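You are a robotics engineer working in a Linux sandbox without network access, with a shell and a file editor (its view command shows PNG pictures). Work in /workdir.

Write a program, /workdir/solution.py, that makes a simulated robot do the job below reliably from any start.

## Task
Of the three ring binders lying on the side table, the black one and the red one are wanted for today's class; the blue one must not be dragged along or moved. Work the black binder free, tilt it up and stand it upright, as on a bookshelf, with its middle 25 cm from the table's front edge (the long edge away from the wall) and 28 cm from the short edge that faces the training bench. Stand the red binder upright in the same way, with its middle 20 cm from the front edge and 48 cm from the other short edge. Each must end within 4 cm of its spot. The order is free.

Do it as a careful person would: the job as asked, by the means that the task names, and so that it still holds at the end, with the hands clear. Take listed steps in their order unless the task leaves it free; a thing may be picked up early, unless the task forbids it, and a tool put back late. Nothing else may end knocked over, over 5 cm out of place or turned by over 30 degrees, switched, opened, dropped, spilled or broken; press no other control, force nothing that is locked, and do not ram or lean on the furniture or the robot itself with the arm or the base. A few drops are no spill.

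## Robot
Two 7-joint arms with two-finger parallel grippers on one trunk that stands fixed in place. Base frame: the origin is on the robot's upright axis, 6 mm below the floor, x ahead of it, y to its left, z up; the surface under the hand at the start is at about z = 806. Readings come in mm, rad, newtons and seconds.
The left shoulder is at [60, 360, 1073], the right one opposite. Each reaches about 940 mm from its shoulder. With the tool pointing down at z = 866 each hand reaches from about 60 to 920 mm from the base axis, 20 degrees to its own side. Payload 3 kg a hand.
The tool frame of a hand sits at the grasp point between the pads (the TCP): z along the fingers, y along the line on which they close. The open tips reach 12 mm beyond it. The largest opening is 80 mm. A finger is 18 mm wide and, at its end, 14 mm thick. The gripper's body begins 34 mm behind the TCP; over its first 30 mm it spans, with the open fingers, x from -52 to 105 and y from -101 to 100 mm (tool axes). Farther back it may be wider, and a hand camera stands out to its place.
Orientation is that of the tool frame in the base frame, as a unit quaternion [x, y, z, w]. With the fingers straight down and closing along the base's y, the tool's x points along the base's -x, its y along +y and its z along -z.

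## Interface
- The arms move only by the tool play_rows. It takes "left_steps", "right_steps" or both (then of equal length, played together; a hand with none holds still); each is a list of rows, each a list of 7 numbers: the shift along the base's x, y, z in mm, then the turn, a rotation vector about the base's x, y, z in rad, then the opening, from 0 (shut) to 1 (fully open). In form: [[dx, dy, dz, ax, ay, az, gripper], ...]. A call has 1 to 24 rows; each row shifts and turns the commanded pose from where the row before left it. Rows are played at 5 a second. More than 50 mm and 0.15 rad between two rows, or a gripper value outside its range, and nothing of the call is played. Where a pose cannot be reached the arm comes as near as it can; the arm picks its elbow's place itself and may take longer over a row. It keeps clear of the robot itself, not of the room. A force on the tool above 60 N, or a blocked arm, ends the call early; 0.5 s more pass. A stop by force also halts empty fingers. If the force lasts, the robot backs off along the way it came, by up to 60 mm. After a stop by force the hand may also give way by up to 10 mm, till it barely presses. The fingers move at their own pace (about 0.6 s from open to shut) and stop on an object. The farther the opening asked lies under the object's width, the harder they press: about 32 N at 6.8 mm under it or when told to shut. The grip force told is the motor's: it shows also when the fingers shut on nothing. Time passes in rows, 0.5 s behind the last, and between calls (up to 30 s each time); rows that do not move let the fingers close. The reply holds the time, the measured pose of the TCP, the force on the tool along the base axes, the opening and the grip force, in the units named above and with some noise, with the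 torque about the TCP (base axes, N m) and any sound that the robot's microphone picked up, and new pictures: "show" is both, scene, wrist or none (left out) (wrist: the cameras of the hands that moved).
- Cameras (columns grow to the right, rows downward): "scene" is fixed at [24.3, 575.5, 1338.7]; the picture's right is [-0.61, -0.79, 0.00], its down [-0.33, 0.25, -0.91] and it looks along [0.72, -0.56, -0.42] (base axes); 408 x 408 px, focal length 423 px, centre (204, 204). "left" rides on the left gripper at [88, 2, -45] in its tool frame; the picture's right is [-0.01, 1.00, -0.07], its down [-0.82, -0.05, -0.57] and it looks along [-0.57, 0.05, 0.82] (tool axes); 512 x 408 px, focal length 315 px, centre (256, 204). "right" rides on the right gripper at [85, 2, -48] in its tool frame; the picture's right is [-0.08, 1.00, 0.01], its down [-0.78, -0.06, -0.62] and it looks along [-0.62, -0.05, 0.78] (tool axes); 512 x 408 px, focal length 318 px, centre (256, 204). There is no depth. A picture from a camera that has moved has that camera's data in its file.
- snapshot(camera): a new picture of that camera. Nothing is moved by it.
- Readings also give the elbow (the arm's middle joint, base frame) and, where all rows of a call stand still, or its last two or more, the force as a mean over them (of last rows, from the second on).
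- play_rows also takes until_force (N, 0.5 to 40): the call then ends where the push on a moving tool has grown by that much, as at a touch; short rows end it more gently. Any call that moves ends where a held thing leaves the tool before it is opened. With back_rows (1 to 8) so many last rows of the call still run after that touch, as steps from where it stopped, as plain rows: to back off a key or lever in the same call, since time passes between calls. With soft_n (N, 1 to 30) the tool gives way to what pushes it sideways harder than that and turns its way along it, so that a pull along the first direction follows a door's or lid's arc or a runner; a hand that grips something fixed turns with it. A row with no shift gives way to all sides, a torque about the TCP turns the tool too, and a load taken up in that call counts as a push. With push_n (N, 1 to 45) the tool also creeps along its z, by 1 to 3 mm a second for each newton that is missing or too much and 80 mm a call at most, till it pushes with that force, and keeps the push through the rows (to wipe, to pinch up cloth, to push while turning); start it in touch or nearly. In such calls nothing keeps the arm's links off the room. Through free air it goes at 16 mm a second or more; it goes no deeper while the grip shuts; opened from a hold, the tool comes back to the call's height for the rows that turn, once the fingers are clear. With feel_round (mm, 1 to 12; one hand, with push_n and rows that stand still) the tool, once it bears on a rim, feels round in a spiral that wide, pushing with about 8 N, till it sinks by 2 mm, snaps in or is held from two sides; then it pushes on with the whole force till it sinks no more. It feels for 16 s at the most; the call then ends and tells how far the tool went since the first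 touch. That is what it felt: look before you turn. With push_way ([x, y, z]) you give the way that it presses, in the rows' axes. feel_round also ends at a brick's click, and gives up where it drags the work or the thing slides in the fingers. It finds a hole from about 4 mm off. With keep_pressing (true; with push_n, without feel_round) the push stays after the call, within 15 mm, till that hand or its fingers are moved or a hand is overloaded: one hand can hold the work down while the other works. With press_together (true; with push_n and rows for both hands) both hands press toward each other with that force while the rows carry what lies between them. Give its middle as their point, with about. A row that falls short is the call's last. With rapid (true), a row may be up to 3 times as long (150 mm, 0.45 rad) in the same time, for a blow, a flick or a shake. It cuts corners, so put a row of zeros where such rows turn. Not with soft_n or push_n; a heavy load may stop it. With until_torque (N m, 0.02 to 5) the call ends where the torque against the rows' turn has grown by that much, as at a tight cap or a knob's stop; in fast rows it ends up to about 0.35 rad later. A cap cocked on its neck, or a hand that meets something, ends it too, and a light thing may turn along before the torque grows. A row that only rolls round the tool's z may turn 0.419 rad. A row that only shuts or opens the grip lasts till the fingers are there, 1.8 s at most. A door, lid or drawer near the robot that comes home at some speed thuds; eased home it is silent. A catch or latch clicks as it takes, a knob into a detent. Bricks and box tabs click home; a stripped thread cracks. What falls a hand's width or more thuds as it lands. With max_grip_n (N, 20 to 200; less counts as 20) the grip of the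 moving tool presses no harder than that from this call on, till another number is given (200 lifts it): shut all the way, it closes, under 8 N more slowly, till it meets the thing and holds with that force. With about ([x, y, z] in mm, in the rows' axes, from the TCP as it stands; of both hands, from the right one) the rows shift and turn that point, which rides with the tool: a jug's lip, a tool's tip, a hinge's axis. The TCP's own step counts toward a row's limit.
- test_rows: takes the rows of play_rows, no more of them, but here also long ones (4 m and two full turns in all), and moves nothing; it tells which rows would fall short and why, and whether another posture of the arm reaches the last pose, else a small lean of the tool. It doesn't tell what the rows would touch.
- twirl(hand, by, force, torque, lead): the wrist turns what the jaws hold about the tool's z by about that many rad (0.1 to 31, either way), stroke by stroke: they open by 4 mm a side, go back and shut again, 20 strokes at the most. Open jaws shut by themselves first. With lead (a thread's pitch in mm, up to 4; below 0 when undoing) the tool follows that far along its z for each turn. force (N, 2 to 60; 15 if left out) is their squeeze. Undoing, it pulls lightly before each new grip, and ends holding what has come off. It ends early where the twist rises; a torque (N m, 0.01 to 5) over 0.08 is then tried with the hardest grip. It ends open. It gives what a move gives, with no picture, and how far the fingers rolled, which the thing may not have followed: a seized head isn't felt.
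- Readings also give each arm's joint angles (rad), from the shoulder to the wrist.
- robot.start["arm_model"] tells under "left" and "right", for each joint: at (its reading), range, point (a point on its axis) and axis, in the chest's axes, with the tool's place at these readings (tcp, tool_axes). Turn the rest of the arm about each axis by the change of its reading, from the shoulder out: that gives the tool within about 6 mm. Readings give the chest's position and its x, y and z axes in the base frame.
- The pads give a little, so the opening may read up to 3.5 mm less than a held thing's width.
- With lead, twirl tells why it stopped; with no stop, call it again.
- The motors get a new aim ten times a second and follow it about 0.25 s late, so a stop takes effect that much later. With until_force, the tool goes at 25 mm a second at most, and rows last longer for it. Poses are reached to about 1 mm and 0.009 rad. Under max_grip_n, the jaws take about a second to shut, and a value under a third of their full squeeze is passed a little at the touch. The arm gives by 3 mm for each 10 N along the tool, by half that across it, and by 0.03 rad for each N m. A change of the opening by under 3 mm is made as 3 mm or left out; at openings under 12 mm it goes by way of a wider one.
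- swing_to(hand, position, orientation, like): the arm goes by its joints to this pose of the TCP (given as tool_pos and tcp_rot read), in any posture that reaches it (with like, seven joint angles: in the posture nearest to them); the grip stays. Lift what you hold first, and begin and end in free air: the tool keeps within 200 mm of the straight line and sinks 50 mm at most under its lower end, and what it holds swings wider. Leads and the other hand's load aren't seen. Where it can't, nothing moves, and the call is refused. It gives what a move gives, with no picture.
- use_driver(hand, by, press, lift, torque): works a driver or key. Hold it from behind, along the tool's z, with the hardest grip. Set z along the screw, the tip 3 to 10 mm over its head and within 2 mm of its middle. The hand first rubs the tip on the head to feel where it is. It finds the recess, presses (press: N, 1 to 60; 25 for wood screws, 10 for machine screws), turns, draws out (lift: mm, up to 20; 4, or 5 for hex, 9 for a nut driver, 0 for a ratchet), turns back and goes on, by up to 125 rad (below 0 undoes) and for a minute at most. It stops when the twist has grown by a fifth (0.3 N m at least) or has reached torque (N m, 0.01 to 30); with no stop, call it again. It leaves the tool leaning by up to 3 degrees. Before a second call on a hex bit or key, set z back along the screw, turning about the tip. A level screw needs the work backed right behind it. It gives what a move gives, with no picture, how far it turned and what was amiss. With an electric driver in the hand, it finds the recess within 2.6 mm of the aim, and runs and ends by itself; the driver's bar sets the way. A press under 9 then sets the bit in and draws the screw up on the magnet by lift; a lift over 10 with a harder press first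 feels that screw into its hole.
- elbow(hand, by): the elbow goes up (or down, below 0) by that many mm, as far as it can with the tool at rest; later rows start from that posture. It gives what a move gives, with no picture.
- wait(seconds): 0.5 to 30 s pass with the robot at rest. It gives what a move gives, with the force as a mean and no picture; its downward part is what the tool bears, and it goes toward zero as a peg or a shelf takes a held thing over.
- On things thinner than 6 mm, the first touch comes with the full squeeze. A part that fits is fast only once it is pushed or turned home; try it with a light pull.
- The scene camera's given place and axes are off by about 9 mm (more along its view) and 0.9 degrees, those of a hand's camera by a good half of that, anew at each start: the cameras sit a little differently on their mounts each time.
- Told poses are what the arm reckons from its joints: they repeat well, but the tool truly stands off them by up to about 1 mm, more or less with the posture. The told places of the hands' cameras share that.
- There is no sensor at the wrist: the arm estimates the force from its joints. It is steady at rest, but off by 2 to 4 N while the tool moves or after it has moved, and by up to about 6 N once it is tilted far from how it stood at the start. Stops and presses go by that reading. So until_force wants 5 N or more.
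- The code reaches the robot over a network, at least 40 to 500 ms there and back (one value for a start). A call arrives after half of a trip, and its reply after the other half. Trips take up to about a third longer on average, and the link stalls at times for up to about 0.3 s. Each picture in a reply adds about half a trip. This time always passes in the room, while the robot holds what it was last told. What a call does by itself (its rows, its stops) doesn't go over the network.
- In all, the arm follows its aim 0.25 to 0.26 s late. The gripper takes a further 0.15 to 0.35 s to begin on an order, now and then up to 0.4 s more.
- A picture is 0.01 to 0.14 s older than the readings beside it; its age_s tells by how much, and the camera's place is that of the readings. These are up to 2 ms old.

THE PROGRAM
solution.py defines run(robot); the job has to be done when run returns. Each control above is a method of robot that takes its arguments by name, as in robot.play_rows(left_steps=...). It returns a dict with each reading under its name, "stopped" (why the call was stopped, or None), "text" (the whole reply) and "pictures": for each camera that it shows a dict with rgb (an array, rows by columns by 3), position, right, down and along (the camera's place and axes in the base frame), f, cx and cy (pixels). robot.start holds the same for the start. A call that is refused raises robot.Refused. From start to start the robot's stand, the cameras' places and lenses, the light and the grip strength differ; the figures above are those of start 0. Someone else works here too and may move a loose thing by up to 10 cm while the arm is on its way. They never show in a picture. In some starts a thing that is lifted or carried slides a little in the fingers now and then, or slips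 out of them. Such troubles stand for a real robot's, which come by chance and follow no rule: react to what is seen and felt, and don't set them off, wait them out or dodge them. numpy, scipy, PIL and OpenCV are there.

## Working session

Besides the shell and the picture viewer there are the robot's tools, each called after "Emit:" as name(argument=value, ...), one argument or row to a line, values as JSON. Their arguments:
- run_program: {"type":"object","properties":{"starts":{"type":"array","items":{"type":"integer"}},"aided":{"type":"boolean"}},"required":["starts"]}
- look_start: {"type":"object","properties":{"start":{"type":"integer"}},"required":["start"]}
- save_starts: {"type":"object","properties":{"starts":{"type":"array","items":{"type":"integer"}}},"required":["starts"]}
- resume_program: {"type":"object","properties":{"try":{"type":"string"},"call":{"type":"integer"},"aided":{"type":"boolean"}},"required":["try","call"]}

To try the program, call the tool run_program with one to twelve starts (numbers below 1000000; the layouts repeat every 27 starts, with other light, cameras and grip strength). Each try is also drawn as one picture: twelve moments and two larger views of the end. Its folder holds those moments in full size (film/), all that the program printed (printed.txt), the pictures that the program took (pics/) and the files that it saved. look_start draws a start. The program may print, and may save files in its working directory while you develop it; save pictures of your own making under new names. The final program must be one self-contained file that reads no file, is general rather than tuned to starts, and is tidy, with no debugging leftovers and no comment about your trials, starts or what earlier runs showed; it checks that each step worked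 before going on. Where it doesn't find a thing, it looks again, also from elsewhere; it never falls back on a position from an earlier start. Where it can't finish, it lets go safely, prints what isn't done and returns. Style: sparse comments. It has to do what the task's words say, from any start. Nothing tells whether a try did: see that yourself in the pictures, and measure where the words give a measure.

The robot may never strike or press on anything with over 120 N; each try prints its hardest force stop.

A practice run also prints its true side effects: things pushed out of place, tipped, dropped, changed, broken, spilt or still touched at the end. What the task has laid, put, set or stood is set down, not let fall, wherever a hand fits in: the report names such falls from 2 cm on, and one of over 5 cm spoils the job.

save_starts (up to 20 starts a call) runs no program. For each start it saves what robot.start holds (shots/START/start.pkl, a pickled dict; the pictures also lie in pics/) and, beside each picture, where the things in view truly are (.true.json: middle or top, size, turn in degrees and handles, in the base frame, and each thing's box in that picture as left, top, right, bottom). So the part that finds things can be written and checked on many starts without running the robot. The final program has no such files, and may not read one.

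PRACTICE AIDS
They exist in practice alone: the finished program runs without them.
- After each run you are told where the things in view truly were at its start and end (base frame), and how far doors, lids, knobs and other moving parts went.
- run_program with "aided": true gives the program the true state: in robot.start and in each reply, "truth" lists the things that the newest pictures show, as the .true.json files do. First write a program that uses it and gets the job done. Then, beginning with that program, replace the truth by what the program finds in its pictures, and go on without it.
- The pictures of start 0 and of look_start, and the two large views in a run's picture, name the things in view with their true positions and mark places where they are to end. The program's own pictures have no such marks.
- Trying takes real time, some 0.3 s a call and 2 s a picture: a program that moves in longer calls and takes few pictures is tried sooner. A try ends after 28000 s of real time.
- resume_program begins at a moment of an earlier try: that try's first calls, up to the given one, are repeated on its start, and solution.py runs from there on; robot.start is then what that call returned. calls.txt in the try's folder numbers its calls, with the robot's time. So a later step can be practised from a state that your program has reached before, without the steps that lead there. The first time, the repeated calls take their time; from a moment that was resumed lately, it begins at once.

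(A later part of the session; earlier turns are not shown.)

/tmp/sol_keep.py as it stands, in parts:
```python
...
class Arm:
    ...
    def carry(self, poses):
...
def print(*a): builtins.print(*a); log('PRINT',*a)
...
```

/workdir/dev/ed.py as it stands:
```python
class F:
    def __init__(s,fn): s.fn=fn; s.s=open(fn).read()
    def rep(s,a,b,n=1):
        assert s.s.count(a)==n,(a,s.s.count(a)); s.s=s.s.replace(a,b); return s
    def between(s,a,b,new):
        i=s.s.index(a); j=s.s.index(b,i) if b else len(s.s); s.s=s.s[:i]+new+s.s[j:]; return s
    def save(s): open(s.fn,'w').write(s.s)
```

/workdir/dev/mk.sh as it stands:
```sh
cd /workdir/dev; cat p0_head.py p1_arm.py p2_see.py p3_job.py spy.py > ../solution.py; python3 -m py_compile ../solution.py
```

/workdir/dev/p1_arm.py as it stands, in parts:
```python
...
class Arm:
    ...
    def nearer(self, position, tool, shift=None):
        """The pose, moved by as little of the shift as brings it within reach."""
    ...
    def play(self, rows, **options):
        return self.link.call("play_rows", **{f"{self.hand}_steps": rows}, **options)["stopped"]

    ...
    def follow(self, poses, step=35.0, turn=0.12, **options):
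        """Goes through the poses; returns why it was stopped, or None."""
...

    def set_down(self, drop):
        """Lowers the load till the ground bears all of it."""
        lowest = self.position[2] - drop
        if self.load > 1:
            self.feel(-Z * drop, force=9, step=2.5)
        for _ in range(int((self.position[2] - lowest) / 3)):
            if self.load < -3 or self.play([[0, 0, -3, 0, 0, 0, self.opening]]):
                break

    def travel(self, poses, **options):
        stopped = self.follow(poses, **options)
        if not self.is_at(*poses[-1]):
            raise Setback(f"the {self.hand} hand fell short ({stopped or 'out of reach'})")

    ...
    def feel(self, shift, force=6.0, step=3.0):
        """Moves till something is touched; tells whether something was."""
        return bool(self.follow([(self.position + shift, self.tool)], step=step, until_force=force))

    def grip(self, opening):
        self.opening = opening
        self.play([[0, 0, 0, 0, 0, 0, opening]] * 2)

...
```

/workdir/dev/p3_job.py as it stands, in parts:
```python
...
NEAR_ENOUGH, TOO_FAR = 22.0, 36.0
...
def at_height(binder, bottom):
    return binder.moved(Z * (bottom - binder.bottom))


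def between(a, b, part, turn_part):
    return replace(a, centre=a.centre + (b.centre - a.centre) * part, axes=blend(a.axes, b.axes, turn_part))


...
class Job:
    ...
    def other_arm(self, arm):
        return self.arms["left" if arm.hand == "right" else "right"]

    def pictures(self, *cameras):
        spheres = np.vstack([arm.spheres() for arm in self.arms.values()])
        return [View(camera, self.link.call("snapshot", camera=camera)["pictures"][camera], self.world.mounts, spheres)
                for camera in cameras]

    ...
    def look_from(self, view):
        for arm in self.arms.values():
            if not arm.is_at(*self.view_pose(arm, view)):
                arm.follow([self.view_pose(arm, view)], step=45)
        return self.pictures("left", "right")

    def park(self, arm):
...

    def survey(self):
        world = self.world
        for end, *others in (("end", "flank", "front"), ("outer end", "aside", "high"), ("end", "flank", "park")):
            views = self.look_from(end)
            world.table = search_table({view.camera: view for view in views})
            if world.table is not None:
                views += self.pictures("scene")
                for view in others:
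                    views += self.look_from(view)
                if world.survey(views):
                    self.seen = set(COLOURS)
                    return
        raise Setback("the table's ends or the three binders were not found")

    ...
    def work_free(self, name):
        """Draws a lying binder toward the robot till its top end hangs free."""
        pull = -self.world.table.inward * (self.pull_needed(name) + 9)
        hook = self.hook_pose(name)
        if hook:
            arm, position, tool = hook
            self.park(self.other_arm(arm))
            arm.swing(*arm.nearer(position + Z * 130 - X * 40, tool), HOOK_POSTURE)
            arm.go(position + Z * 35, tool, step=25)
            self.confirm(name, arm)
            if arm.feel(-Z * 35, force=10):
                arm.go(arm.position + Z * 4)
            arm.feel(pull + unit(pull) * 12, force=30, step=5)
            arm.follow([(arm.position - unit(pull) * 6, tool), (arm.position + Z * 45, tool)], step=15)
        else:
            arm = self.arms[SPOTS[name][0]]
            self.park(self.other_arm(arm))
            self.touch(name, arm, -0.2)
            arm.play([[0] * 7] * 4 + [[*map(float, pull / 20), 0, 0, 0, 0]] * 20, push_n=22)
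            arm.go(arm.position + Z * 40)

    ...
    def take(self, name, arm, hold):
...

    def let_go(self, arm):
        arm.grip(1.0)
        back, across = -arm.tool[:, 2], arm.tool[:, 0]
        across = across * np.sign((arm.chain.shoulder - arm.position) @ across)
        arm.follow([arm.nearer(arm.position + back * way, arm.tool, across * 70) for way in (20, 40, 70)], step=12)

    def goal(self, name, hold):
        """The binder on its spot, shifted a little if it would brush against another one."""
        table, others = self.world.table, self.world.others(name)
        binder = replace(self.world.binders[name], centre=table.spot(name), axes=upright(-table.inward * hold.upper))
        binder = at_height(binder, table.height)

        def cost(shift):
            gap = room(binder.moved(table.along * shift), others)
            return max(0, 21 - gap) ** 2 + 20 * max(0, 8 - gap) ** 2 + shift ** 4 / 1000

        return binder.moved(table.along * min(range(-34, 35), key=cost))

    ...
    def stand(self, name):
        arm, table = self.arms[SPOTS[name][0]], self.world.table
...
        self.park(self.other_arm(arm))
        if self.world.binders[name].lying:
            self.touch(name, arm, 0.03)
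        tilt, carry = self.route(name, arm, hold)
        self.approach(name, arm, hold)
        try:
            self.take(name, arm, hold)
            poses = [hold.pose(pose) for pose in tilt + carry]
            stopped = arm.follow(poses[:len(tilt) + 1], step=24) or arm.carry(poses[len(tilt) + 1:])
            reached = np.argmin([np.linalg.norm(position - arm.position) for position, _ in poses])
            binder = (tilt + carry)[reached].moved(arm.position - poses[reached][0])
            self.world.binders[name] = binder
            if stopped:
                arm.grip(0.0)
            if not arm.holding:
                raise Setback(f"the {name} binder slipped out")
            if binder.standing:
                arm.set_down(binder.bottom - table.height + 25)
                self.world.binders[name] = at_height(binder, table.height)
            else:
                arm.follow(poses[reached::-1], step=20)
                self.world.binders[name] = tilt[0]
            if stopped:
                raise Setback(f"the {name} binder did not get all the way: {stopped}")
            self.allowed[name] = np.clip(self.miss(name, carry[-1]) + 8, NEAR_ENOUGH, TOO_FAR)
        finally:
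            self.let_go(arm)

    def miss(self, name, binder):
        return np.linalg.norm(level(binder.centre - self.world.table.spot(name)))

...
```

View /tmp/z.png

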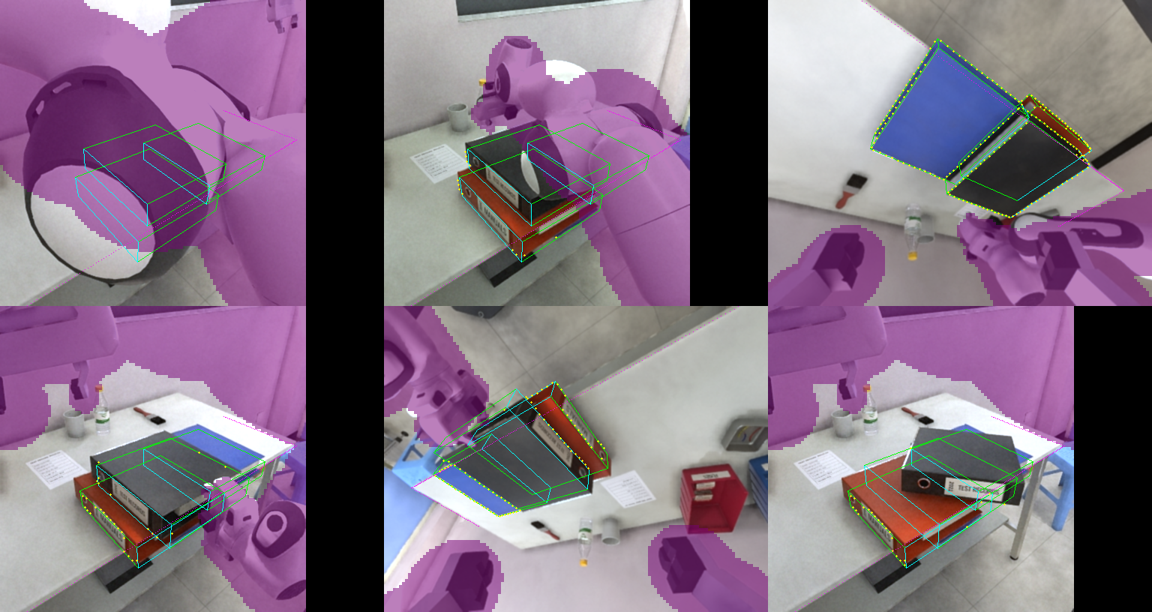

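```bash
cd /workdir && cat > solution.py <<'E'
import numpy as np
def run(robot):
    def t(tag):
        r=robot.snapshot(camera="scene"); print(tag,[(x['centre'],x.get('yaw')) for x in r['truth'] if 'binder' in x['name']][:1])
    t('start')
    robot.play_rows(right_steps=[[0,0,0,0,0,0,1]]*2); t('open')
    robot.play_rows(right_steps=[[-66/7,22/7,.6,0,0,0,1]]*7); t('back')
    for k in range(2):
        robot.play_rows(right_steps=[[0,0,25,0,0,0,1]]*4); t('up')
    raise SystemExit(1)
E
```

```text
(no output)
```

Emit:
resume_program(
  try="021_start157",
  call=45,
  aided=true,
)

```text
start 157: the program crashed; ended at 96 s after 9 calls; force stops 0; side effects: binder is still touched; picture: runs/023_start157/film.png
truly, at the start (base frame, mm): ring binder middle [674.0, 78.0, 909.0], turned 86.0 degrees; ring binder middle [652.0, 131.0, 833.0], turned 86.0 degrees; ring binder middle [666.0, -168.0, 833.0], turned 86.0 degrees
truly, at the end (base frame, mm): ring binder middle [538.0, 92.0, 1007.0], turned 168.0 degrees; side table top top [926.0, 102.0, 801.0], turned 176.0 degrees; ring binder middle [652.0, 131.0, 833.0], turned 86.0 degrees; ring binder middle [666.0, -168.0, 833.0], turned 86.0 degrees
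start [([619.0, 82.0, 912.0], 114.0)]
open [([618.0, 82.0, 909.0], 91.0)]
back [([552.0, 93.0, 911.0], 108.0)]
up [([553.0, 92.0, 961.0], 167.0)]
up [([538.0, 92.0, 1007.0], 168.0)]
```

```bash
cd /workdir && cp /tmp/sol_keep.py solution.py
```

```text
(no output)
```

```bash
cd /workdir/dev && python3 - <<'E'
from ed import F
F('p1_arm.py').between("    def set_down(","    def travel(","""    def settle(self, tare):
        \"\"\"Seeks the height at which the held thing rests with its whole weight, and no more.\"\"\"
        for _ in range(25):
            press = tare - self.load
            if 3 < press < 18:
                self.play([[0, 0, 0.15 * press, 0, 0, 0, self.opening]])
                return
            self.play([[0, 0, 2 if press > 3 else -2, 0, 0, 0, self.opening]])

    def release(self, tare):
        \"\"\"Lets go and draws back. Should the thing ride along on a finger, it is put back.\"\"\"
        position, tool = self.position, self.tool
        across = tool[:, 0] * np.sign((self.chain.shoulder - position) @ tool[:, 0])
        for _ in range(3):
            if self.holding:
                self.settle(tare)
            self.grip(1.0)
            self.follow([self.nearer(self.position - tool[:, 2] * way, tool, across * 70) for way in (20, 40, 70)], 12)
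            self.grip(0.0)
            if not self.holding:
                break
            self.follow([(position, tool)], step=10)
        self.grip(1.0)

""").save()
F('p3_job.py').between("    def let_go(","    def goal(","").rep("""                views += self.pictures("scene")
                for view in others:
                    views += self.look_from(view)
                if world.survey(views):""","""                for view in others:
                    views += self.look_from(view)
                self.park_both()
                if world.survey(views + self.pictures("scene")):""").rep("""        for arm in self.arms.values():
            self.park(arm)
""","""        self.park_both()
""",2).rep("""    def survey(self):""","""    def park_both(self):
        for arm in self.arms.values():
            self.park(arm)

    def survey(self):""").rep("""        self.park(self.other_arm(arm))
        if self.world.binders[name].lying:""","""        if self.world.binders[name].lying:""").rep("""            self.park(self.other_arm(arm))
""","",2).rep("""        try:
            self.take(name, arm, hold)
""","""        tare = arm.load
        try:
            self.take(name, arm, hold)
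""").rep("""                arm.set_down(binder.bottom - table.height + 25)
""","""                tare = 0.0
                if arm.load > 1:
                    arm.feel(-Z * (binder.bottom - table.height + 25), force=9, step=2.5)
""").rep("self.let_go(arm)","arm.release(tare)").save()
E
sh mk.sh; cd ../runs;  grep -E 'r stand(/carry|/set_down/feel|/let_go)? \[|r stand/take/grip|PRINT|SEE (track|locate) (black) True' 021_start160/log.txt | sed 's/ q \[.*\]//' | cut -c1-110 | grep -B2 -A2 "PRINT.*black binder [sd][li]"
```

```text
   111.5 r stand/carry [836.4, -284.2, 1129.4] f [0.9, -0.1, 0.3] w 0.0 17.2 stopped in row 1 (right hand): th
   117.2 r stand/let_go [818.2, -284.9, 1197.3] f [0.2, 0.2, -0.5] w 80.0 0.0 
PRINT Looking again: the black binder slipped out.
SEE locate black True 0.26 -> 0.70 [ 820.4 -285.6  956. ] [-71.3  67.8  71.6] ['80,77,56,30', '68,68,47']
SEE locate black True 0.67 -> 0.67 [ 820.2 -284.9  956.3] [-71.4  67.3  72.1] ['74,70,68,60', '66,65,61']
--
   152.9 r stand/set_down/feel [820.5, -283.7, 1116.7] f [-0.4, 1.0, -6.2] w 72.2 22.1 stopped in row 3 (right
   160.8 r stand/let_go [803.5, -284.4, 1177.9] f [0.1, -0.4, -0.7] w 80.0 0.0 
PRINT Looking again: the black binder did not get all the way: its weight has gone from the hand.
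SEE locate black True 0.68 -> 0.71 [ 819.6 -286.6  956.2] [-71.1  68.   71.4] ['76,74,61,50', '70,70,49']
SEE locate black True 0.66 -> 0.68 [ 819.1 -285.7  956.4] [-71.2  67.5  71.9] ['73,72,61,48', '66,66,61']
--
   197.9 r stand/carry [830.1, -285.0, 1114.4] f [1.8, -0.8, 2.8] w 72.5 22.1 
   205.8 r stand/let_go [811.9, -286.2, 1176.4] f [1.0, -0.1, -1.5] w 80.0 0.1 
PRINT Looking again: the black binder did not get all the way: its weight has gone from the hand.
SEE locate black True 0.71 -> 0.72 [ 829.5 -288.1  956. ] [-71.4  67.7  71.7] ['77,73,60,35', '72,72,49']
SEE locate black True 0.70 -> 0.69 [ 829.3 -287.   956.2] [-71.5  67.2  72.2] ['76,75,74,55', '69,69,66']
--
   239.1 r stand/carry [829.4, -285.1, 1117.4] f [0.9, -1.3, 2.7] w 72.2 22.3 
   246.4 r stand/let_go [811.7, -285.8, 1181.0] f [0.2, 0.5, -0.6] w 80.0 0.1 
PRINT Looking again: the black binder did not get all the way: its weight has gone from the hand.
SEE locate black True 0.73 -> 0.75 [ 831.1 -288.3  956. ] [-70.1  68.7  70.3] ['76,75,56,33', '73,73,44']
SEE locate black True 0.69 -> 0.68 [ 831.  -287.2  956.3] [-70.3  68.1  70.9] ['71,70,68,40', '68,68,67']
```

```bash
cd /workdir/dev && python3 - <<'E'
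from ed import F
F('p3_job.py').rep("""            self.allowed[name] = np.clip(self.miss(name, carry[-1]) + 8, NEAR_ENOUGH, TOO_FAR)
""","").rep("""                self.world.binders[name] = at_height(binder, table.height)
""","""                self.world.binders[name] = at_height(binder, table.height)
                self.allowed[name] = np.clip(self.miss(name, carry[-1]) + 8, NEAR_ENOUGH, TOO_FAR)
""").save()
E
sh mk.sh; sed -n '/def stand/,/def miss/p' p3_job.py
```

```text
    def stand(self, name):
        arm, table = self.arms[SPOTS[name][0]], self.world.table
        hold = Hold(self.world.binders[name], arm)
        if self.world.binders[name].lying:
            self.touch(name, arm, 0.03)
        tilt, carry = self.route(name, arm, hold)
        self.approach(name, arm, hold)
        tare = arm.load
        try:
            self.take(name, arm, hold)
            poses = [hold.pose(pose) for pose in tilt + carry]
            stopped = arm.follow(poses[:len(tilt) + 1], step=24) or arm.carry(poses[len(tilt) + 1:])
            reached = np.argmin([np.linalg.norm(position - arm.position) for position, _ in poses])
            binder = (tilt + carry)[reached].moved(arm.position - poses[reached][0])
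            self.world.binders[name] = binder
            if stopped:
                arm.grip(0.0)
            if not arm.holding:
                raise Setback(f"the {name} binder slipped out")
            if binder.standing:
                tare = 0.0
                if arm.load > 1:
                    arm.feel(-Z * (binder.bottom - table.height + 25), force=9, step=2.5)
                self.world.binders[name] = at_height(binder, table.height)
                self.allowed[name] = np.clip(self.miss(name, carry[-1]) + 8, NEAR_ENOUGH, TOO_FAR)
            else:
                arm.follow(poses[reached::-1], step=20)
                self.world.binders[name] = tilt[0]
            if stopped:
                raise Setback(f"the {name} binder did not get all the way: {stopped}")
        finally:
            arm.release(tare)

    def miss(self, name, binder):
```

Emit:
run_program(
  starts=[157,162,163,164,165,166,167,168,169,170,171,172],
)

```text
start 157: the program ran to its end; ended at 166 s after 98 calls; force stops 0; side effects: none; picture: runs/024_start157/film.png
truly, at the start (base frame, mm): ring binder middle [674.0, 78.0, 909.0], turned 86.0 degrees; ring binder middle [652.0, 131.0, 833.0], turned 86.0 degrees; ring binder middle [666.0, -168.0, 833.0], turned 86.0 degrees
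truly, at the end (base frame, mm): ring binder middle [763.0, -375.0, 966.0], turned -94.0 degrees; side table top top [926.0, 102.0, 801.0], turned 176.0 degrees; ring binder middle [765.0, 380.0, 966.0], turned -96.0 degrees; ring binder middle [666.0, -168.0, 833.0], turned 86.0 degrees
The black binder stands on its spot.
The red binder stands on its spot.

start 162: the program ran to its end; ended at 182 s after 98 calls; force stops 0; side effects: none; picture: runs/024_start162/film.png
truly, at the start (base frame, mm): ring binder middle [635.0, 61.0, 911.0], turned 94.0 degrees; side table top top [910.0, 129.0, 806.0], turned -176.0 degrees; ring binder middle [636.0, 111.0, 837.0], turned 94.0 degrees; ring binder middle [687.0, -159.0, 837.0], turned 94.0 degrees
truly, at the end (base frame, mm): ring binder middle [822.0, -346.0, 965.0], turned -86.0 degrees; side table top top [910.0, 129.0, 806.0], turned -176.0 degrees; ring binder middle [718.0, 384.0, 965.0], turned -86.0 degrees; ring binder middle [686.0, -159.0, 837.0], turned 94.0 degrees
The black binder stands on its spot.
The red binder stands on its spot.

start 163: the program ran to its end; ended at 231 s after 145 calls; force stops 0; side effects: none; picture: runs/024_start163/film.png
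truly, at the start (base frame, mm): ring binder middle [694.0, 75.0, 906.0], turned 89.0 degrees; side table top top [944.0, 108.0, 803.0], turned 179.0 degrees; ring binder middle [669.0, 123.0, 834.0], turned 89.0 degrees; ring binder middle [690.0, -159.0, 834.0], turned 89.0 degrees
truly, at the end (base frame, mm): ring binder middle [811.0, -358.0, 968.0], turned -91.0 degrees; side table top top [944.0, 108.0, 803.0], turned 179.0 degrees; ring binder middle [774.0, 376.0, 968.0], turned -91.0 degrees; ring binder middle [690.0, -159.0, 834.0], turned 89.0 degrees
Looking again: the red binder did not get all the way: its weight has gone from the hand.
Looking again: the red binder did not get all the way: its weight has gone from the hand.
The black binder stands on its spot.
The red binder stands on its spot.

start 164: the program ran to its end; ended at 194 s after 95 calls; force stops 0; side effects: none; picture: runs/024_start164/film.png
truly, at the start (base frame, mm): ring binder middle [673.0, 80.0, 910.0], turned 93.0 degrees; side table top top [942.0, 186.0, 803.0], turned -177.0 degrees; ring binder middle [667.0, 185.0, 835.0], turned 93.0 degrees; ring binder middle [681.0, -106.0, 835.0], turned 93.0 degrees
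truly, at the end (base frame, mm): ring binder middle [837.0, -294.0, 958.0], turned -88.0 degrees; side table top top [942.0, 186.0, 803.0], turned -177.0 degrees; ring binder middle [754.0, 443.0, 958.0], turned -88.0 degrees; ring binder middle [681.0, -106.0, 835.0], turned 93.0 degrees
The black binder stands on its spot.
The red binder stands on its spot.

start 165: the program ran to its end; ended at 193 s after 97 calls; force stops 0; side effects: none; picture: runs/024_start165/film.png
truly, at the start (base frame, mm): ring binder middle [628.0, 113.0, 900.0], turned 94.0 degrees; side table top top [905.0, 231.0, 794.0], turned -176.0 degrees; ring binder middle [630.0, 219.0, 826.0], turned 94.0 degrees; ring binder middle [676.0, -58.0, 826.0], turned 94.0 degrees
truly, at the end (base frame, mm): ring binder middle [813.0, -251.0, 959.0], turned -87.0 degrees; side table top top [905.0, 231.0, 794.0], turned -176.0 degrees; ring binder middle [708.0, 479.0, 959.0], turned -87.0 degrees; ring binder middle [676.0, -58.0, 826.0], turned 94.0 degrees
The black binder stands on its spot.
The red binder stands on its spot.

start 166: the program ran to its end; ended at 196 s after 97 calls; force stops 0; side effects: none; picture: runs/024_start166/film.png
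truly, at the start (base frame, mm): ring binder middle [658.0, -130.0, 908.0], turned 85.0 degrees; side table top top [952.0, 18.0, 798.0], turned 175.0 degrees; ring binder middle [675.0, 56.0, 831.0], turned 85.0 degrees; ring binder middle [649.0, -234.0, 831.0], turned 85.0 degrees
truly, at the end (base frame, mm): ring binder middle [780.0, -447.0, 957.0], turned -95.0 degrees; side table top top [952.0, 18.0, 798.0], turned 175.0 degrees; ring binder middle [797.0, 298.0, 957.0], turned -95.0 degrees; ring binder middle [648.0, -234.0, 831.0], turned 85.0 degrees
The black binder stands on its spot.
The red binder stands on its spot.

start 167: the program ran to its end; ended at 173 s after 99 calls; force stops 0; side effects: none; picture: runs/024_start167/film.png
truly, at the start (base frame, mm): ring binder middle [691.0, -15.0, 902.0], turned 88.0 degrees; side table top top [979.0, 77.0, 793.0], turned 178.0 degrees; ring binder middle [704.0, 96.0, 825.0], turned 88.0 degrees; ring binder middle [722.0, -186.0, 825.0], turned 88.0 degrees
truly, at the end (base frame, mm): ring binder middle [842.0, -389.0, 958.0], turned -92.0 degrees; side table top top [979.0, 77.0, 793.0], turned 178.0 degrees; ring binder middle [811.0, 350.0, 958.0], turned -92.0 degrees; ring binder middle [721.0, -187.0, 826.0], turned 88.0 degrees
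The black binder stands on its spot.
The red binder stands on its spot.

start 168: the program ran to its end; ended at 202 s after 102 calls; force stops 0; side effects: none; picture: runs/024_start168/film.png
truly, at the start (base frame, mm): ring binder middle [668.0, 186.0, 907.0], turned 97.0 degrees; ring binder middle [628.0, 227.0, 834.0], turned 96.0 degrees; ring binder middle [663.0, -82.0, 834.0], turned 96.0 degrees
truly, at the end (base frame, mm): ring binder middle [826.0, -256.0, 955.0], turned -85.0 degrees; side table top top [899.0, 246.0, 803.0], turned -174.0 degrees; ring binder middle [693.0, 492.0, 955.0], turned -84.0 degrees; ring binder middle [663.0, -82.0, 834.0], turned 97.0 degrees
The black binder stands on its spot.
The red binder stands on its spot.

start 169: the program ran to its end; ended at 166 s after 98 calls; force stops 0; side effects: none; picture: runs/024_start169/film.png
truly, at the start (base frame, mm): ring binder middle [656.0, 12.0, 905.0], turned 97.0 degrees; side table top top [913.0, 218.0, 795.0], turned -173.0 degrees; ring binder middle [635.0, 195.0, 828.0], turned 97.0 degrees; ring binder middle [669.0, -93.0, 828.0], turned 97.0 degrees
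truly, at the end (base frame, mm): ring binder middle [843.0, -277.0, 954.0], turned -84.0 degrees; side table top top [913.0, 218.0, 795.0], turned -173.0 degrees; ring binder middle [712.0, 452.0, 954.0], turned -84.0 degrees; ring binder middle [669.0, -93.0, 828.0], turned 97.0 degrees
The black binder stands on its spot.
The red binder stands on its spot.

start 170: the program ran to its end; ended at 169 s after 98 calls; force stops 0; side effects: none; picture: runs/024_start170/film.png
truly, at the start (base frame, mm): ring binder middle [670.0, 91.0, 894.0], turned 90.0 degrees; ring binder middle [675.0, 142.0, 822.0], turned 90.0 degrees; ring binder middle [717.0, -149.0, 822.0], turned 90.0 degrees
truly, at the end (base frame, mm): ring binder middle [822.0, -342.0, 953.0], turned -91.0 degrees; side table top top [951.0, 140.0, 791.0], turned -180.0 degrees; ring binder middle [769.0, 406.0, 953.0], turned -91.0 degrees; ring binder middle [717.0, -149.0, 822.0], turned 90.0 degrees
The black binder stands on its spot.
The red binder stands on its spot.

start 171: the program ran to its end; ended at 253 s after 129 calls; force stops 0; side effects: none; picture: runs/024_start171/film.png
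truly, at the start (base frame, mm): ring binder middle [646.0, 15.0, 915.0], turned 83.0 degrees; side table top top [932.0, 33.0, 802.0], turned 174.0 degrees; ring binder middle [657.0, 66.0, 836.0], turned 84.0 degrees; ring binder middle [664.0, -227.0, 836.0], turned 84.0 degrees
truly, at the end (base frame, mm): ring binder middle [757.0, -431.0, 964.0], turned -96.0 degrees; side table top top [932.0, 33.0, 802.0], turned 174.0 degrees; ring binder middle [786.0, 317.0, 964.0], turned -96.0 degrees; ring binder middle [664.0, -227.0, 836.0], turned 84.0 degrees
Looking again: the red binder slipped out.
Looking again: the left hand fell short (out of reach).
The black binder stands on its spot.
The red binder stands on its spot.

start 172: the program ran to its end; ended at 191 s after 97 calls; force stops 0; side effects: none; picture: runs/024_start172/film.png
truly, at the start (base frame, mm): ring binder middle [684.0, 29.0, 898.0], turned 85.0 degrees; side table top top [971.0, 49.0, 795.0], turned 175.0 degrees; ring binder middle [697.0, 84.0, 826.0], turned 85.0 degrees; ring binder middle [707.0, -217.0, 826.0], turned 85.0 degrees
truly, at the end (base frame, mm): ring binder middle [802.0, -422.0, 959.0], turned -95.0 degrees; side table top top [971.0, 49.0, 795.0], turned 175.0 degrees; ring binder middle [820.0, 333.0, 959.0], turned -96.0 degrees; ring binder middle [707.0, -217.0, 826.0], turned 85.0 degrees
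The black binder stands on its spot.
The red binder stands on its spot.
```

```bash
cd /workdir/runs && python3 ../dev/ev.py 024 | cut -c1-200
```

```text
157 16(-12,-10)  9( -8, -3) touch 1.7,-0.0 ag 0.61 hm 0.74 pulls 1
162  5( -2,  4)  3(  0, -3) touch -3.1,-2.6 ag 0.75 hm 0.77 pulls 1
163 10( -7,  7) 10( -6, -7) touch -1.5,-2.5 ag 0.71 hm 0.75 pulls 1 Looking again: the red binder did not get all the way: its weight has  Looking again: the red binder did not get all the way: its we
164 14(-13, -4)  8( -4, -7) touch -0.0,1.4 ag 0.70 hm 0.90 pulls 1
165  7( -4, -6) 13( -5,-12) touch 1.3,2.4 ag 0.73 hm 0.89 pulls 1
166 14(-11, -9) 11( -8, -7) touch -1.6,-3.0 ag 0.72 hm 0.85 pulls 1
167  2(  2, -1)  5( -5, -3) touch -2.6,-2.9 ag 0.70 hm 0.89 pulls 1
168 21( -4,-21)  8( -7, -3) touch 1.9,2.3 ag 0.71 hm 0.88 pulls 1
169 16( -8,-14) 15(  2,-15) touch -0.7,-2.6 ag 0.60 hm 0.79 pulls 1
170 14( -6,-13) 11(-10, -5) touch 2.0,2.5 ag 0.61 hm 0.79 pulls 1
171  9( -7, -6)  4( -4, -2) touch -2.0,-0.7,-0.9,-1.2 ag 0.64 hm 0.79 pulls 1 Looking again: the red binder slipped out. Looking again: the left hand fell short (out of reach).
172 13( -8,-10)  7( -7, -1) touch -0.5,-0.6 ag 0.69 hm 0.68 pulls 1
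```

```bash
cd /workdir/runs && grep -vE "^LOOK|SEE.*(black|blue)|touch/|release/grip" 024_start171/log.txt | grep -B4 -A16 -m1 "PRINT" | cut -c1-210
```

```text
SEE has_moved red False 0.79 -> 0.79 [654.6  66.  837.6] [ 2.5 -0.1 -6.2] []
   157.5 l stand [675.8, 82.7, 1130.7] f [-0.4, 0.7, -0.4] w 0.0 40.7 q [ 0.28  0.23  0.16  1.69 -0.04  0.99 -1.24] stopped in row 22 (left hand): the held thing left the tool; the commanded pose is now the mea
   158.6 l stand/grip [675.7, 82.7, 1130.7] f [-0.4, 0.7, -0.5] w 0.0 41.0 q [ 0.28  0.23  0.16  1.69 -0.04  0.99 -1.24] 
   162.6 l stand/release [660.5, 89.6, 1198.4] f [-0.8, 0.9, -1.0] w 80.0 0.1 q [ 0.27  0.16  0.17  1.61 -0.03  1.14 -1.25] 
PRINT Looking again: the red binder slipped out.
   167.2 l look_over/park_both/park [660.5, 90.0, 1230.6] f [-1.7, -0.8, -0.6] w 79.6 0.1 q [ 0.27  0.17  0.17  1.52 -0.03  1.22 -1.25] 
   169.4 l park_both/park/swing [444.9, 467.9, 1308.3] f [-0.4, 0.5, 0.2] w 79.6 0.0 q [ 0.   -0.51 -0.29  1.97  0.13  1.6  -0.84] 
SEE track red False 0.09 -> 0.09 [703.4  81.1 992.8] [ 4.9 77.4 -5. ] []
SEE locate red True 0.09 -> 0.84 [722.1  70.3 838.7] [ 2.5 -0.1 -5.9] ['85,85,54,53', '83,82,72']
TOUCH red -0.9 size [323.3 275.4  77.7]
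   184.5 l work_free [610.1, 79.3, 888.2] f [4.6, 1.0, 21.4] w 0.0 40.6 q [ 0.29  0.45  0.2   1.97 -0.14  0.73  0.57] 
   185.8 l work_free/go [605.7, 81.0, 916.9] f [-0.1, 0.8, -0.1] w 0.0 40.7 q [ 0.27  0.39  0.21  1.97 -0.12  0.79  0.55] 
PRINT Looking again: the left hand fell short (out of reach).
   188.9 l look_over/park_both/park [605.7, 81.3, 1197.5] f [0.6, 1.3, 0.0] w 0.0 40.2 q [ 0.27  0.17  0.23  1.53 -0.04  1.44  0.5 ] 
   191.6 l park_both/park/swing [446.1, 467.5, 1308.9] f [-0.6, 0.6, -0.1] w 0.0 40.6 q [ 0.01 -0.5  -0.3   1.97  0.12  1.6  -0.84] 
   193.4 l park_both/park/grip [446.1, 467.6, 1308.9] f [-0.6, 0.9, 0.8] w 80.0 0.1 q [ 0.01 -0.5  -0.3   1.97  0.12  1.6  -0.84] 
SEE track red False 0.28 -> 0.28 [722.1  70.4 837.8] [ 2.5 -0.1 -5.9] []
SEE locate red True 0.28 -> 0.85 [673.   75.  838.8] [ 2.5 -0.2 -5.9] ['93,90,89,63', '84,84,84']
TOUCH red -1.2 size [323.3 275.4  77.7]
   205.2 l stand/approach [592.0, 72.9, 1108.5] f [0.1, 1.1, -0.8] w 80.0 0.1 q [ 0.3   0.15  0.21  1.79 -0.03  1.21  0.52] 
   208.9 l stand/approach/swing [475.2, 88.5, 1019.3] f [-0.6, 1.9, -0.6] w 80.0 0.0 q [ 0.44 -0.21  0.13  2.58 -2.11  0.36  0.81] 
```

```bash
cd /workdir/dev; wc -l p*.py spy.py; cat mk.sh; cat p0_head.py p1_arm.py
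```

```text
  157 p0_head.py
  211 p1_arm.py
  396 p2_see.py
  362 p2_see_old.py
  358 p3_job.py
  200 p3_job_aided.py
    8 prof.py
   61 spy.py
 1753 total
cd /workdir/dev; cat p0_head.py p1_arm.py p2_see.py p3_job.py spy.py > ../solution.py; python3 -m py_compile ../solution.py
"""Stands the black and the red ring binder upright on their spots of the side table."""
from dataclasses import dataclass, replace
from itertools import product

import cv2
import numpy as np
from scipy import ndimage
from scipy.optimize import least_squares
from scipy.spatial.transform import Rotation

X, Y, Z = np.eye(3)
DOWN = np.diag([-1.0, 1.0, -1.0])
SIDE = {"left": 1, "right": -1}

# Per binder: the table's end that it is measured from, mm from the front edge, mm from that end.
# The training bench stands beyond the table's right end.
SPOTS = {"black": ("right", 250.0, 280.0), "red": ("left", 200.0, 480.0)}

OPENING = 80.0
TIP = 12.0
TAPER = 0.15
REACH = 706.0


class Setback(Exception):
    """A step did not turn out as planned."""


def rot(vector):
    angle = np.linalg.norm(vector)
    if angle < 1e-12:
        return np.eye(3)
    x, y, z = np.asarray(vector) / angle
    k = np.array([[0, -z, y], [z, 0, -x], [-y, x, 0]])
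    return np.eye(3) + np.sin(angle) * k + (1 - np.cos(angle)) * k @ k


def rotvec(matrix):
    return Rotation.from_matrix(matrix).as_rotvec()


def unit(vector):
    return vector / np.linalg.norm(vector)


def level(vector):
    return vector * [1, 1, 0]


def heading(vector):
    return np.arctan2(vector[1], vector[0])


def wrap(angle):
    return (angle + np.pi) % (2 * np.pi) - np.pi


def turn_onto(a, b):
    axis = np.cross(a, b)
    size = np.linalg.norm(axis)
    return rot(axis / max(size, 1e-12) * np.arctan2(size, a @ b))


def blend(a, b, part):
    return rot(rotvec(b @ a.T) * part) @ a


def upright(spine):
    return np.column_stack([-Z, spine, np.cross(-Z, spine)])


CORNERS = np.array([[i, j, k] for i in (-0.5, 0.5) for j in (-0.5, 0.5) for k in (-0.5, 0.5)])
CORNERS[[0, 4], 2] += TAPER


@dataclass
class Binder:
    """A wedge. Its axes point to its foot, to its spine and out of its front cover."""
    centre: np.ndarray
    axes: np.ndarray
    size: np.ndarray

    def at(self, parts):
        return self.centre + (np.asarray(parts) * self.size) @ self.axes.T

    @property
    def corners(self):
        return self.at(CORNERS)

    @property
    def top(self):
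        return self.corners[:, 2].max()

    @property
    def bottom(self):
        return self.corners[:, 2].min()

    @property
    def standing(self):
        return self.axes[2, 0] < -0.98

    @property
    def lying(self):
        return abs(self.axes[2, 2]) > 0.9

    def on_cover(self, along, across=0.0):
        """A point of the cover that faces up."""
        return self.at([along, across, 0.5 if self.axes[2, 2] > 0 else TAPER * (0.5 - across) - 0.5])

    @property
    def cover_normal(self):
        normal = np.cross(self.axes[:, 0], self.on_cover(0, 0.5) - self.on_cover(0))
        return unit(normal * np.sign(normal[2]))

    def moved(self, shift):
        return replace(self, centre=self.centre + shift)

    def turned(self, turn, about):
        return replace(self, centre=about + turn @ (self.centre - about), axes=turn @ self.axes)

    def distance(self, points):
        """Negative inside."""
        outside = np.abs((points - self.centre) @ self.axes) - self.size / 2
        return np.linalg.norm(np.maximum(outside, 0), axis=-1) + np.minimum(outside.max(-1), 0)


@dataclass
class Table:
    height: float
    yaw: float
    front: float
    right: float
    left: float

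    @property
    def inward(self):
        return rot(Z * self.yaw)[:, 0]

    @property
    def along(self):
        return rot(Z * self.yaw)[:, 1]

    def point(self, depth, along):
        return self.inward * (self.front + depth) + self.along * along + Z * self.height

    def at(self, places):
        """Points given as depth in mm and share of the way from the right end to the left."""
        places = np.asarray(places, float)
        return self.point(places[..., :1], self.right + places[..., 1:] * (self.left - self.right))

    def depth(self, points):
        return points @ self.inward - self.front

    def spot(self, name):
        end, depth, offset = SPOTS[name]
        return self.point(depth, getattr(self, end) - SIDE[end] * offset)


class Chain:
    """Kinematics of one arm."""

    def __init__(self, start, hand):
        model = start["arm_model"][hand]
        chest, origin = np.array(start["chest axes"]).T, np.array(start["chest position"])
        self.rest = np.array(model["at"])
        self.low, self.high = np.array(model["range"]).T
        self.points = np.array(model["point"]) @ chest.T + origin
        self.axes = np.array([unit(chest @ axis) for axis in model["axis"]])
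        self.tcp = chest @ model["tcp"] + origin
        self.tool = chest @ np.array(model["tool_axes"]).T
        self.shoulder = self.points[0]
        wrist = (self.points[5] - self.tcp) @ self.tool
        self.wrist_back, self.wrist_aside = -wrist[2], np.hypot(*wrist[:2])

    def forward(self, joints):
        turn, shift, points, axes = np.eye(3), np.zeros(3), [], []
        for point, axis, angle in zip(self.points, self.axes, joints - self.rest):
            points.append(turn @ point + shift)
            axes.append(turn @ axis)
            step = rot(axis * angle)
            shift = shift + turn @ (point - step @ point)
            turn = turn @ step
        return turn @ self.tcp + shift, turn @ self.tool, np.array(points), np.array(axes)

    def solve(self, position, tool, joints, rounds=50):
        """Joint angles for a pose, kept away from their limits; None if none are found."""
        joints = np.array(joints, float)
        for left in range(rounds, -1, -1):
            tcp, now, points, axes = self.forward(joints)
            error = np.r_[(position - tcp) / 300, rotvec(tool @ now.T)]
            if left < 10 and np.abs(error).max() < 0.004:
                return joints
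            jacobian = np.vstack([np.cross(axes, tcp - points).T / 300, axes.T])
            inverse = jacobian.T @ np.linalg.inv(jacobian @ jacobian.T + 1e-3 * np.eye(6))
            step = inverse @ error
            if left >= 10:
                push = 0.02 / (joints - self.low + 0.05) ** 2 - 0.02 / (self.high - joints + 0.05) ** 2
                step += (np.eye(7) - inverse @ jacobian) @ np.clip(push, -0.2, 0.2)
            joints = np.clip(joints + step * min(1, 0.4 / (np.abs(step).max() + 1e-9)), self.low, self.high)
        return None

    def reaches(self, position, tool):
        offset = (self.shoulder - position) @ tool
        return np.hypot(np.hypot(*offset[:2]) - self.wrist_aside, offset[2] + self.wrist_back) < REACH


class Link:
    """Keeps the robot's newest readings."""

    def __init__(self, robot):
        self.robot = robot
        self.readings = dict(robot.start)

    def call(self, control, **arguments):
        try:
            reply = getattr(self.robot, control)(**arguments)
        except self.robot.Refused as refusal:
            raise Setback(f"{control} was refused: {refusal}") from refusal
        self.readings.update(reply)
        return reply


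class Arm:
    def __init__(self, link, hand):
        self.link, self.hand, self.side = link, hand, SIDE[hand]
        self.chain = Chain(link.readings, hand)
        self.opening = 1.0
        picture = link.readings["pictures"][hand]
        self.eye, self.gaze = (picture["position"] - self.position) @ self.tool, picture["along"] @ self.tool

    def reading(self, name):
        return np.array(self.link.readings[f"{self.hand}_{name}"], float)

    @property
    def position(self):
        return self.reading("tool_pos")

    @property
    def tool(self):
        return Rotation.from_quat(self.reading("tcp_rot")).as_matrix()

    @property
    def joints(self):
        return self.reading("joint angles")

    @property
    def load(self):
        return -self.reading("wrist_force")[2]

    @property
    def holding(self):
        return self.opening == 0 and self.reading("width") > 50

    def is_at(self, position, tool):
        return np.linalg.norm(self.position - position) < 12 and np.linalg.norm(rotvec(tool @ self.tool.T)) < 0.1

    def aimed(self, eye, target, tool):
        """The pose nearest to that tool's in which the hand's camera is at the eye and faces the target."""
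        tool = turn_onto(tool @ self.gaze, unit(target - eye)) @ tool
        return eye - tool @ self.eye, tool

    def nearer(self, position, tool, shift=None):
        """The pose, moved by as little of the shift as brings it within reach."""
        if shift is None:
            shift = level(self.chain.shoulder - position) / 3
        for part in np.linspace(0, 1, 41):
            if self.chain.reaches(position + shift * part, tool):
                break
        return position + shift * part, tool

    def spheres(self):
        """Spheres (x, y, z, radius) that cover the arm and its hand."""
        position, tool = self.position, self.tool
        joints = self.chain.forward(self.joints)[2]
        spine = [joints[0] - Z * 330, *joints[[0, 2, 3, 4]], position - tool[:, 2] * 235, position - tool[:, 2] * 135]
        result = [np.c_[np.linspace(a, b, 7), np.full(7, 80)] for a, b in zip(spine, spine[1:])]
        half = self.reading("width") / 2
        hand = [[0, y, -68, 44] for y in (-75, -38, 0, 38, 75)] + [[80, 0, -50, 34]]
        hand += [[0, sign * (half + out), z, radius] for sign in (-1, 1)
                 for out, z, radius in ((7, 3, 17), (13, -12, 17), (17, -26, 18))]
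        hand = np.array(hand, float)
        return np.vstack(result + [np.c_[position + hand[:, :3] @ tool.T, hand[:, 3]]])

    def play(self, rows, **options):
        return self.link.call("play_rows", **{f"{self.hand}_steps": rows}, **options)["stopped"]

    def rows(self, poses):
        before = [(self.position, self.tool)] + poses[:-1]
        return [[*map(float, p1 - p0), *map(float, rotvec(r1 @ r0.T)), self.opening]
                for (p0, r0), (p1, r1) in zip(before, poses)]

    def subdivided(self, poses, step, turn):
        fine = []
        for (p0, r0), (p1, r1) in zip([(self.position, self.tool)] + poses[:-1], poses):
            count = int(max(np.linalg.norm(p1 - p0) / step, np.linalg.norm(rotvec(r1 @ r0.T)) / turn)) + 1
            fine += [(p0 + (p1 - p0) * k / count, blend(r0, r1, k / count)) for k in range(1, count + 1)]
        return fine

    def follow(self, poses, step=35.0, turn=0.12, **options):
        """Goes through the poses; returns why it was stopped, or None."""
        rows = self.rows(self.subdivided(poses, step, turn))
        for first in range(0, len(rows), 24):
            stopped = self.play(rows[first:first + 24], **options)
            if stopped:
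                return stopped
        return None

    def carry(self, poses):
        """Like follow, in short stretches, for as long as the load's weight is felt."""
        fine, start, before = self.subdivided(poses, 16, 0.135), self.position, 0.0
        while self.load > np.clip(before - 5, 1, 4):
            if not fine:
                return None
            start, before = self.position, self.load
            stopped, fine = self.play(self.rows(fine[:5])), fine[5:]
            if stopped:
                return stopped
        # A load that has slid down drags and leans; going back a little rights it.
        self.follow([((start + self.position) / 2, self.tool)], step=8)
        return "its weight has gone from the hand"

    def settle(self, tare):
        """Seeks the height at which the held thing rests with its whole weight, and no more."""
        for _ in range(25):
            press = tare - self.load
            if 3 < press < 18:
                self.play([[0, 0, 0.15 * press, 0, 0, 0, self.opening]])
                return
            self.play([[0, 0, 2 if press > 3 else -2, 0, 0, 0, self.opening]])

    def release(self, tare):
        """Lets go and draws back. Should the thing ride along on a finger, it is put back."""
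        position, tool = self.position, self.tool
        across = tool[:, 0] * np.sign((self.chain.shoulder - position) @ tool[:, 0])
        for _ in range(3):
            if self.holding:
                self.settle(tare)
            self.grip(1.0)
            self.follow([self.nearer(self.position - tool[:, 2] * way, tool, across * 70) for way in (20, 40, 70)], 12)
            self.grip(0.0)
            if not self.holding:
                break
            self.follow([(position, tool)], step=10)
        self.grip(1.0)

    def travel(self, poses, **options):
        stopped = self.follow(poses, **options)
        if not self.is_at(*poses[-1]):
            raise Setback(f"the {self.hand} hand fell short ({stopped or 'out of reach'})")

    def go(self, position, tool=None, **options):
        self.travel([(position, self.tool if tool is None else tool)], **options)

    def feel(self, shift, force=6.0, step=3.0):
        """Moves till something is touched; tells whether something was."""
        return bool(self.follow([(self.position + shift, self.tool)], step=step, until_force=force))

    def grip(self, opening):
        self.opening = opening
        self.play([[0, 0, 0, 0, 0, 0, opening]] * 2)

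    def swing(self, position, tool, posture):
        joints = self.chain.solve(position, tool, posture)
        self.link.call("swing_to", hand=self.hand, position=position.tolist(),
                       orientation=Rotation.from_matrix(tool).as_quat().tolist(),
                       like=[*map(float, posture if joints is None else joints)])
        if not self.is_at(position, tool):
            raise Setback(f"the {self.hand} arm was stopped in its swing")
```

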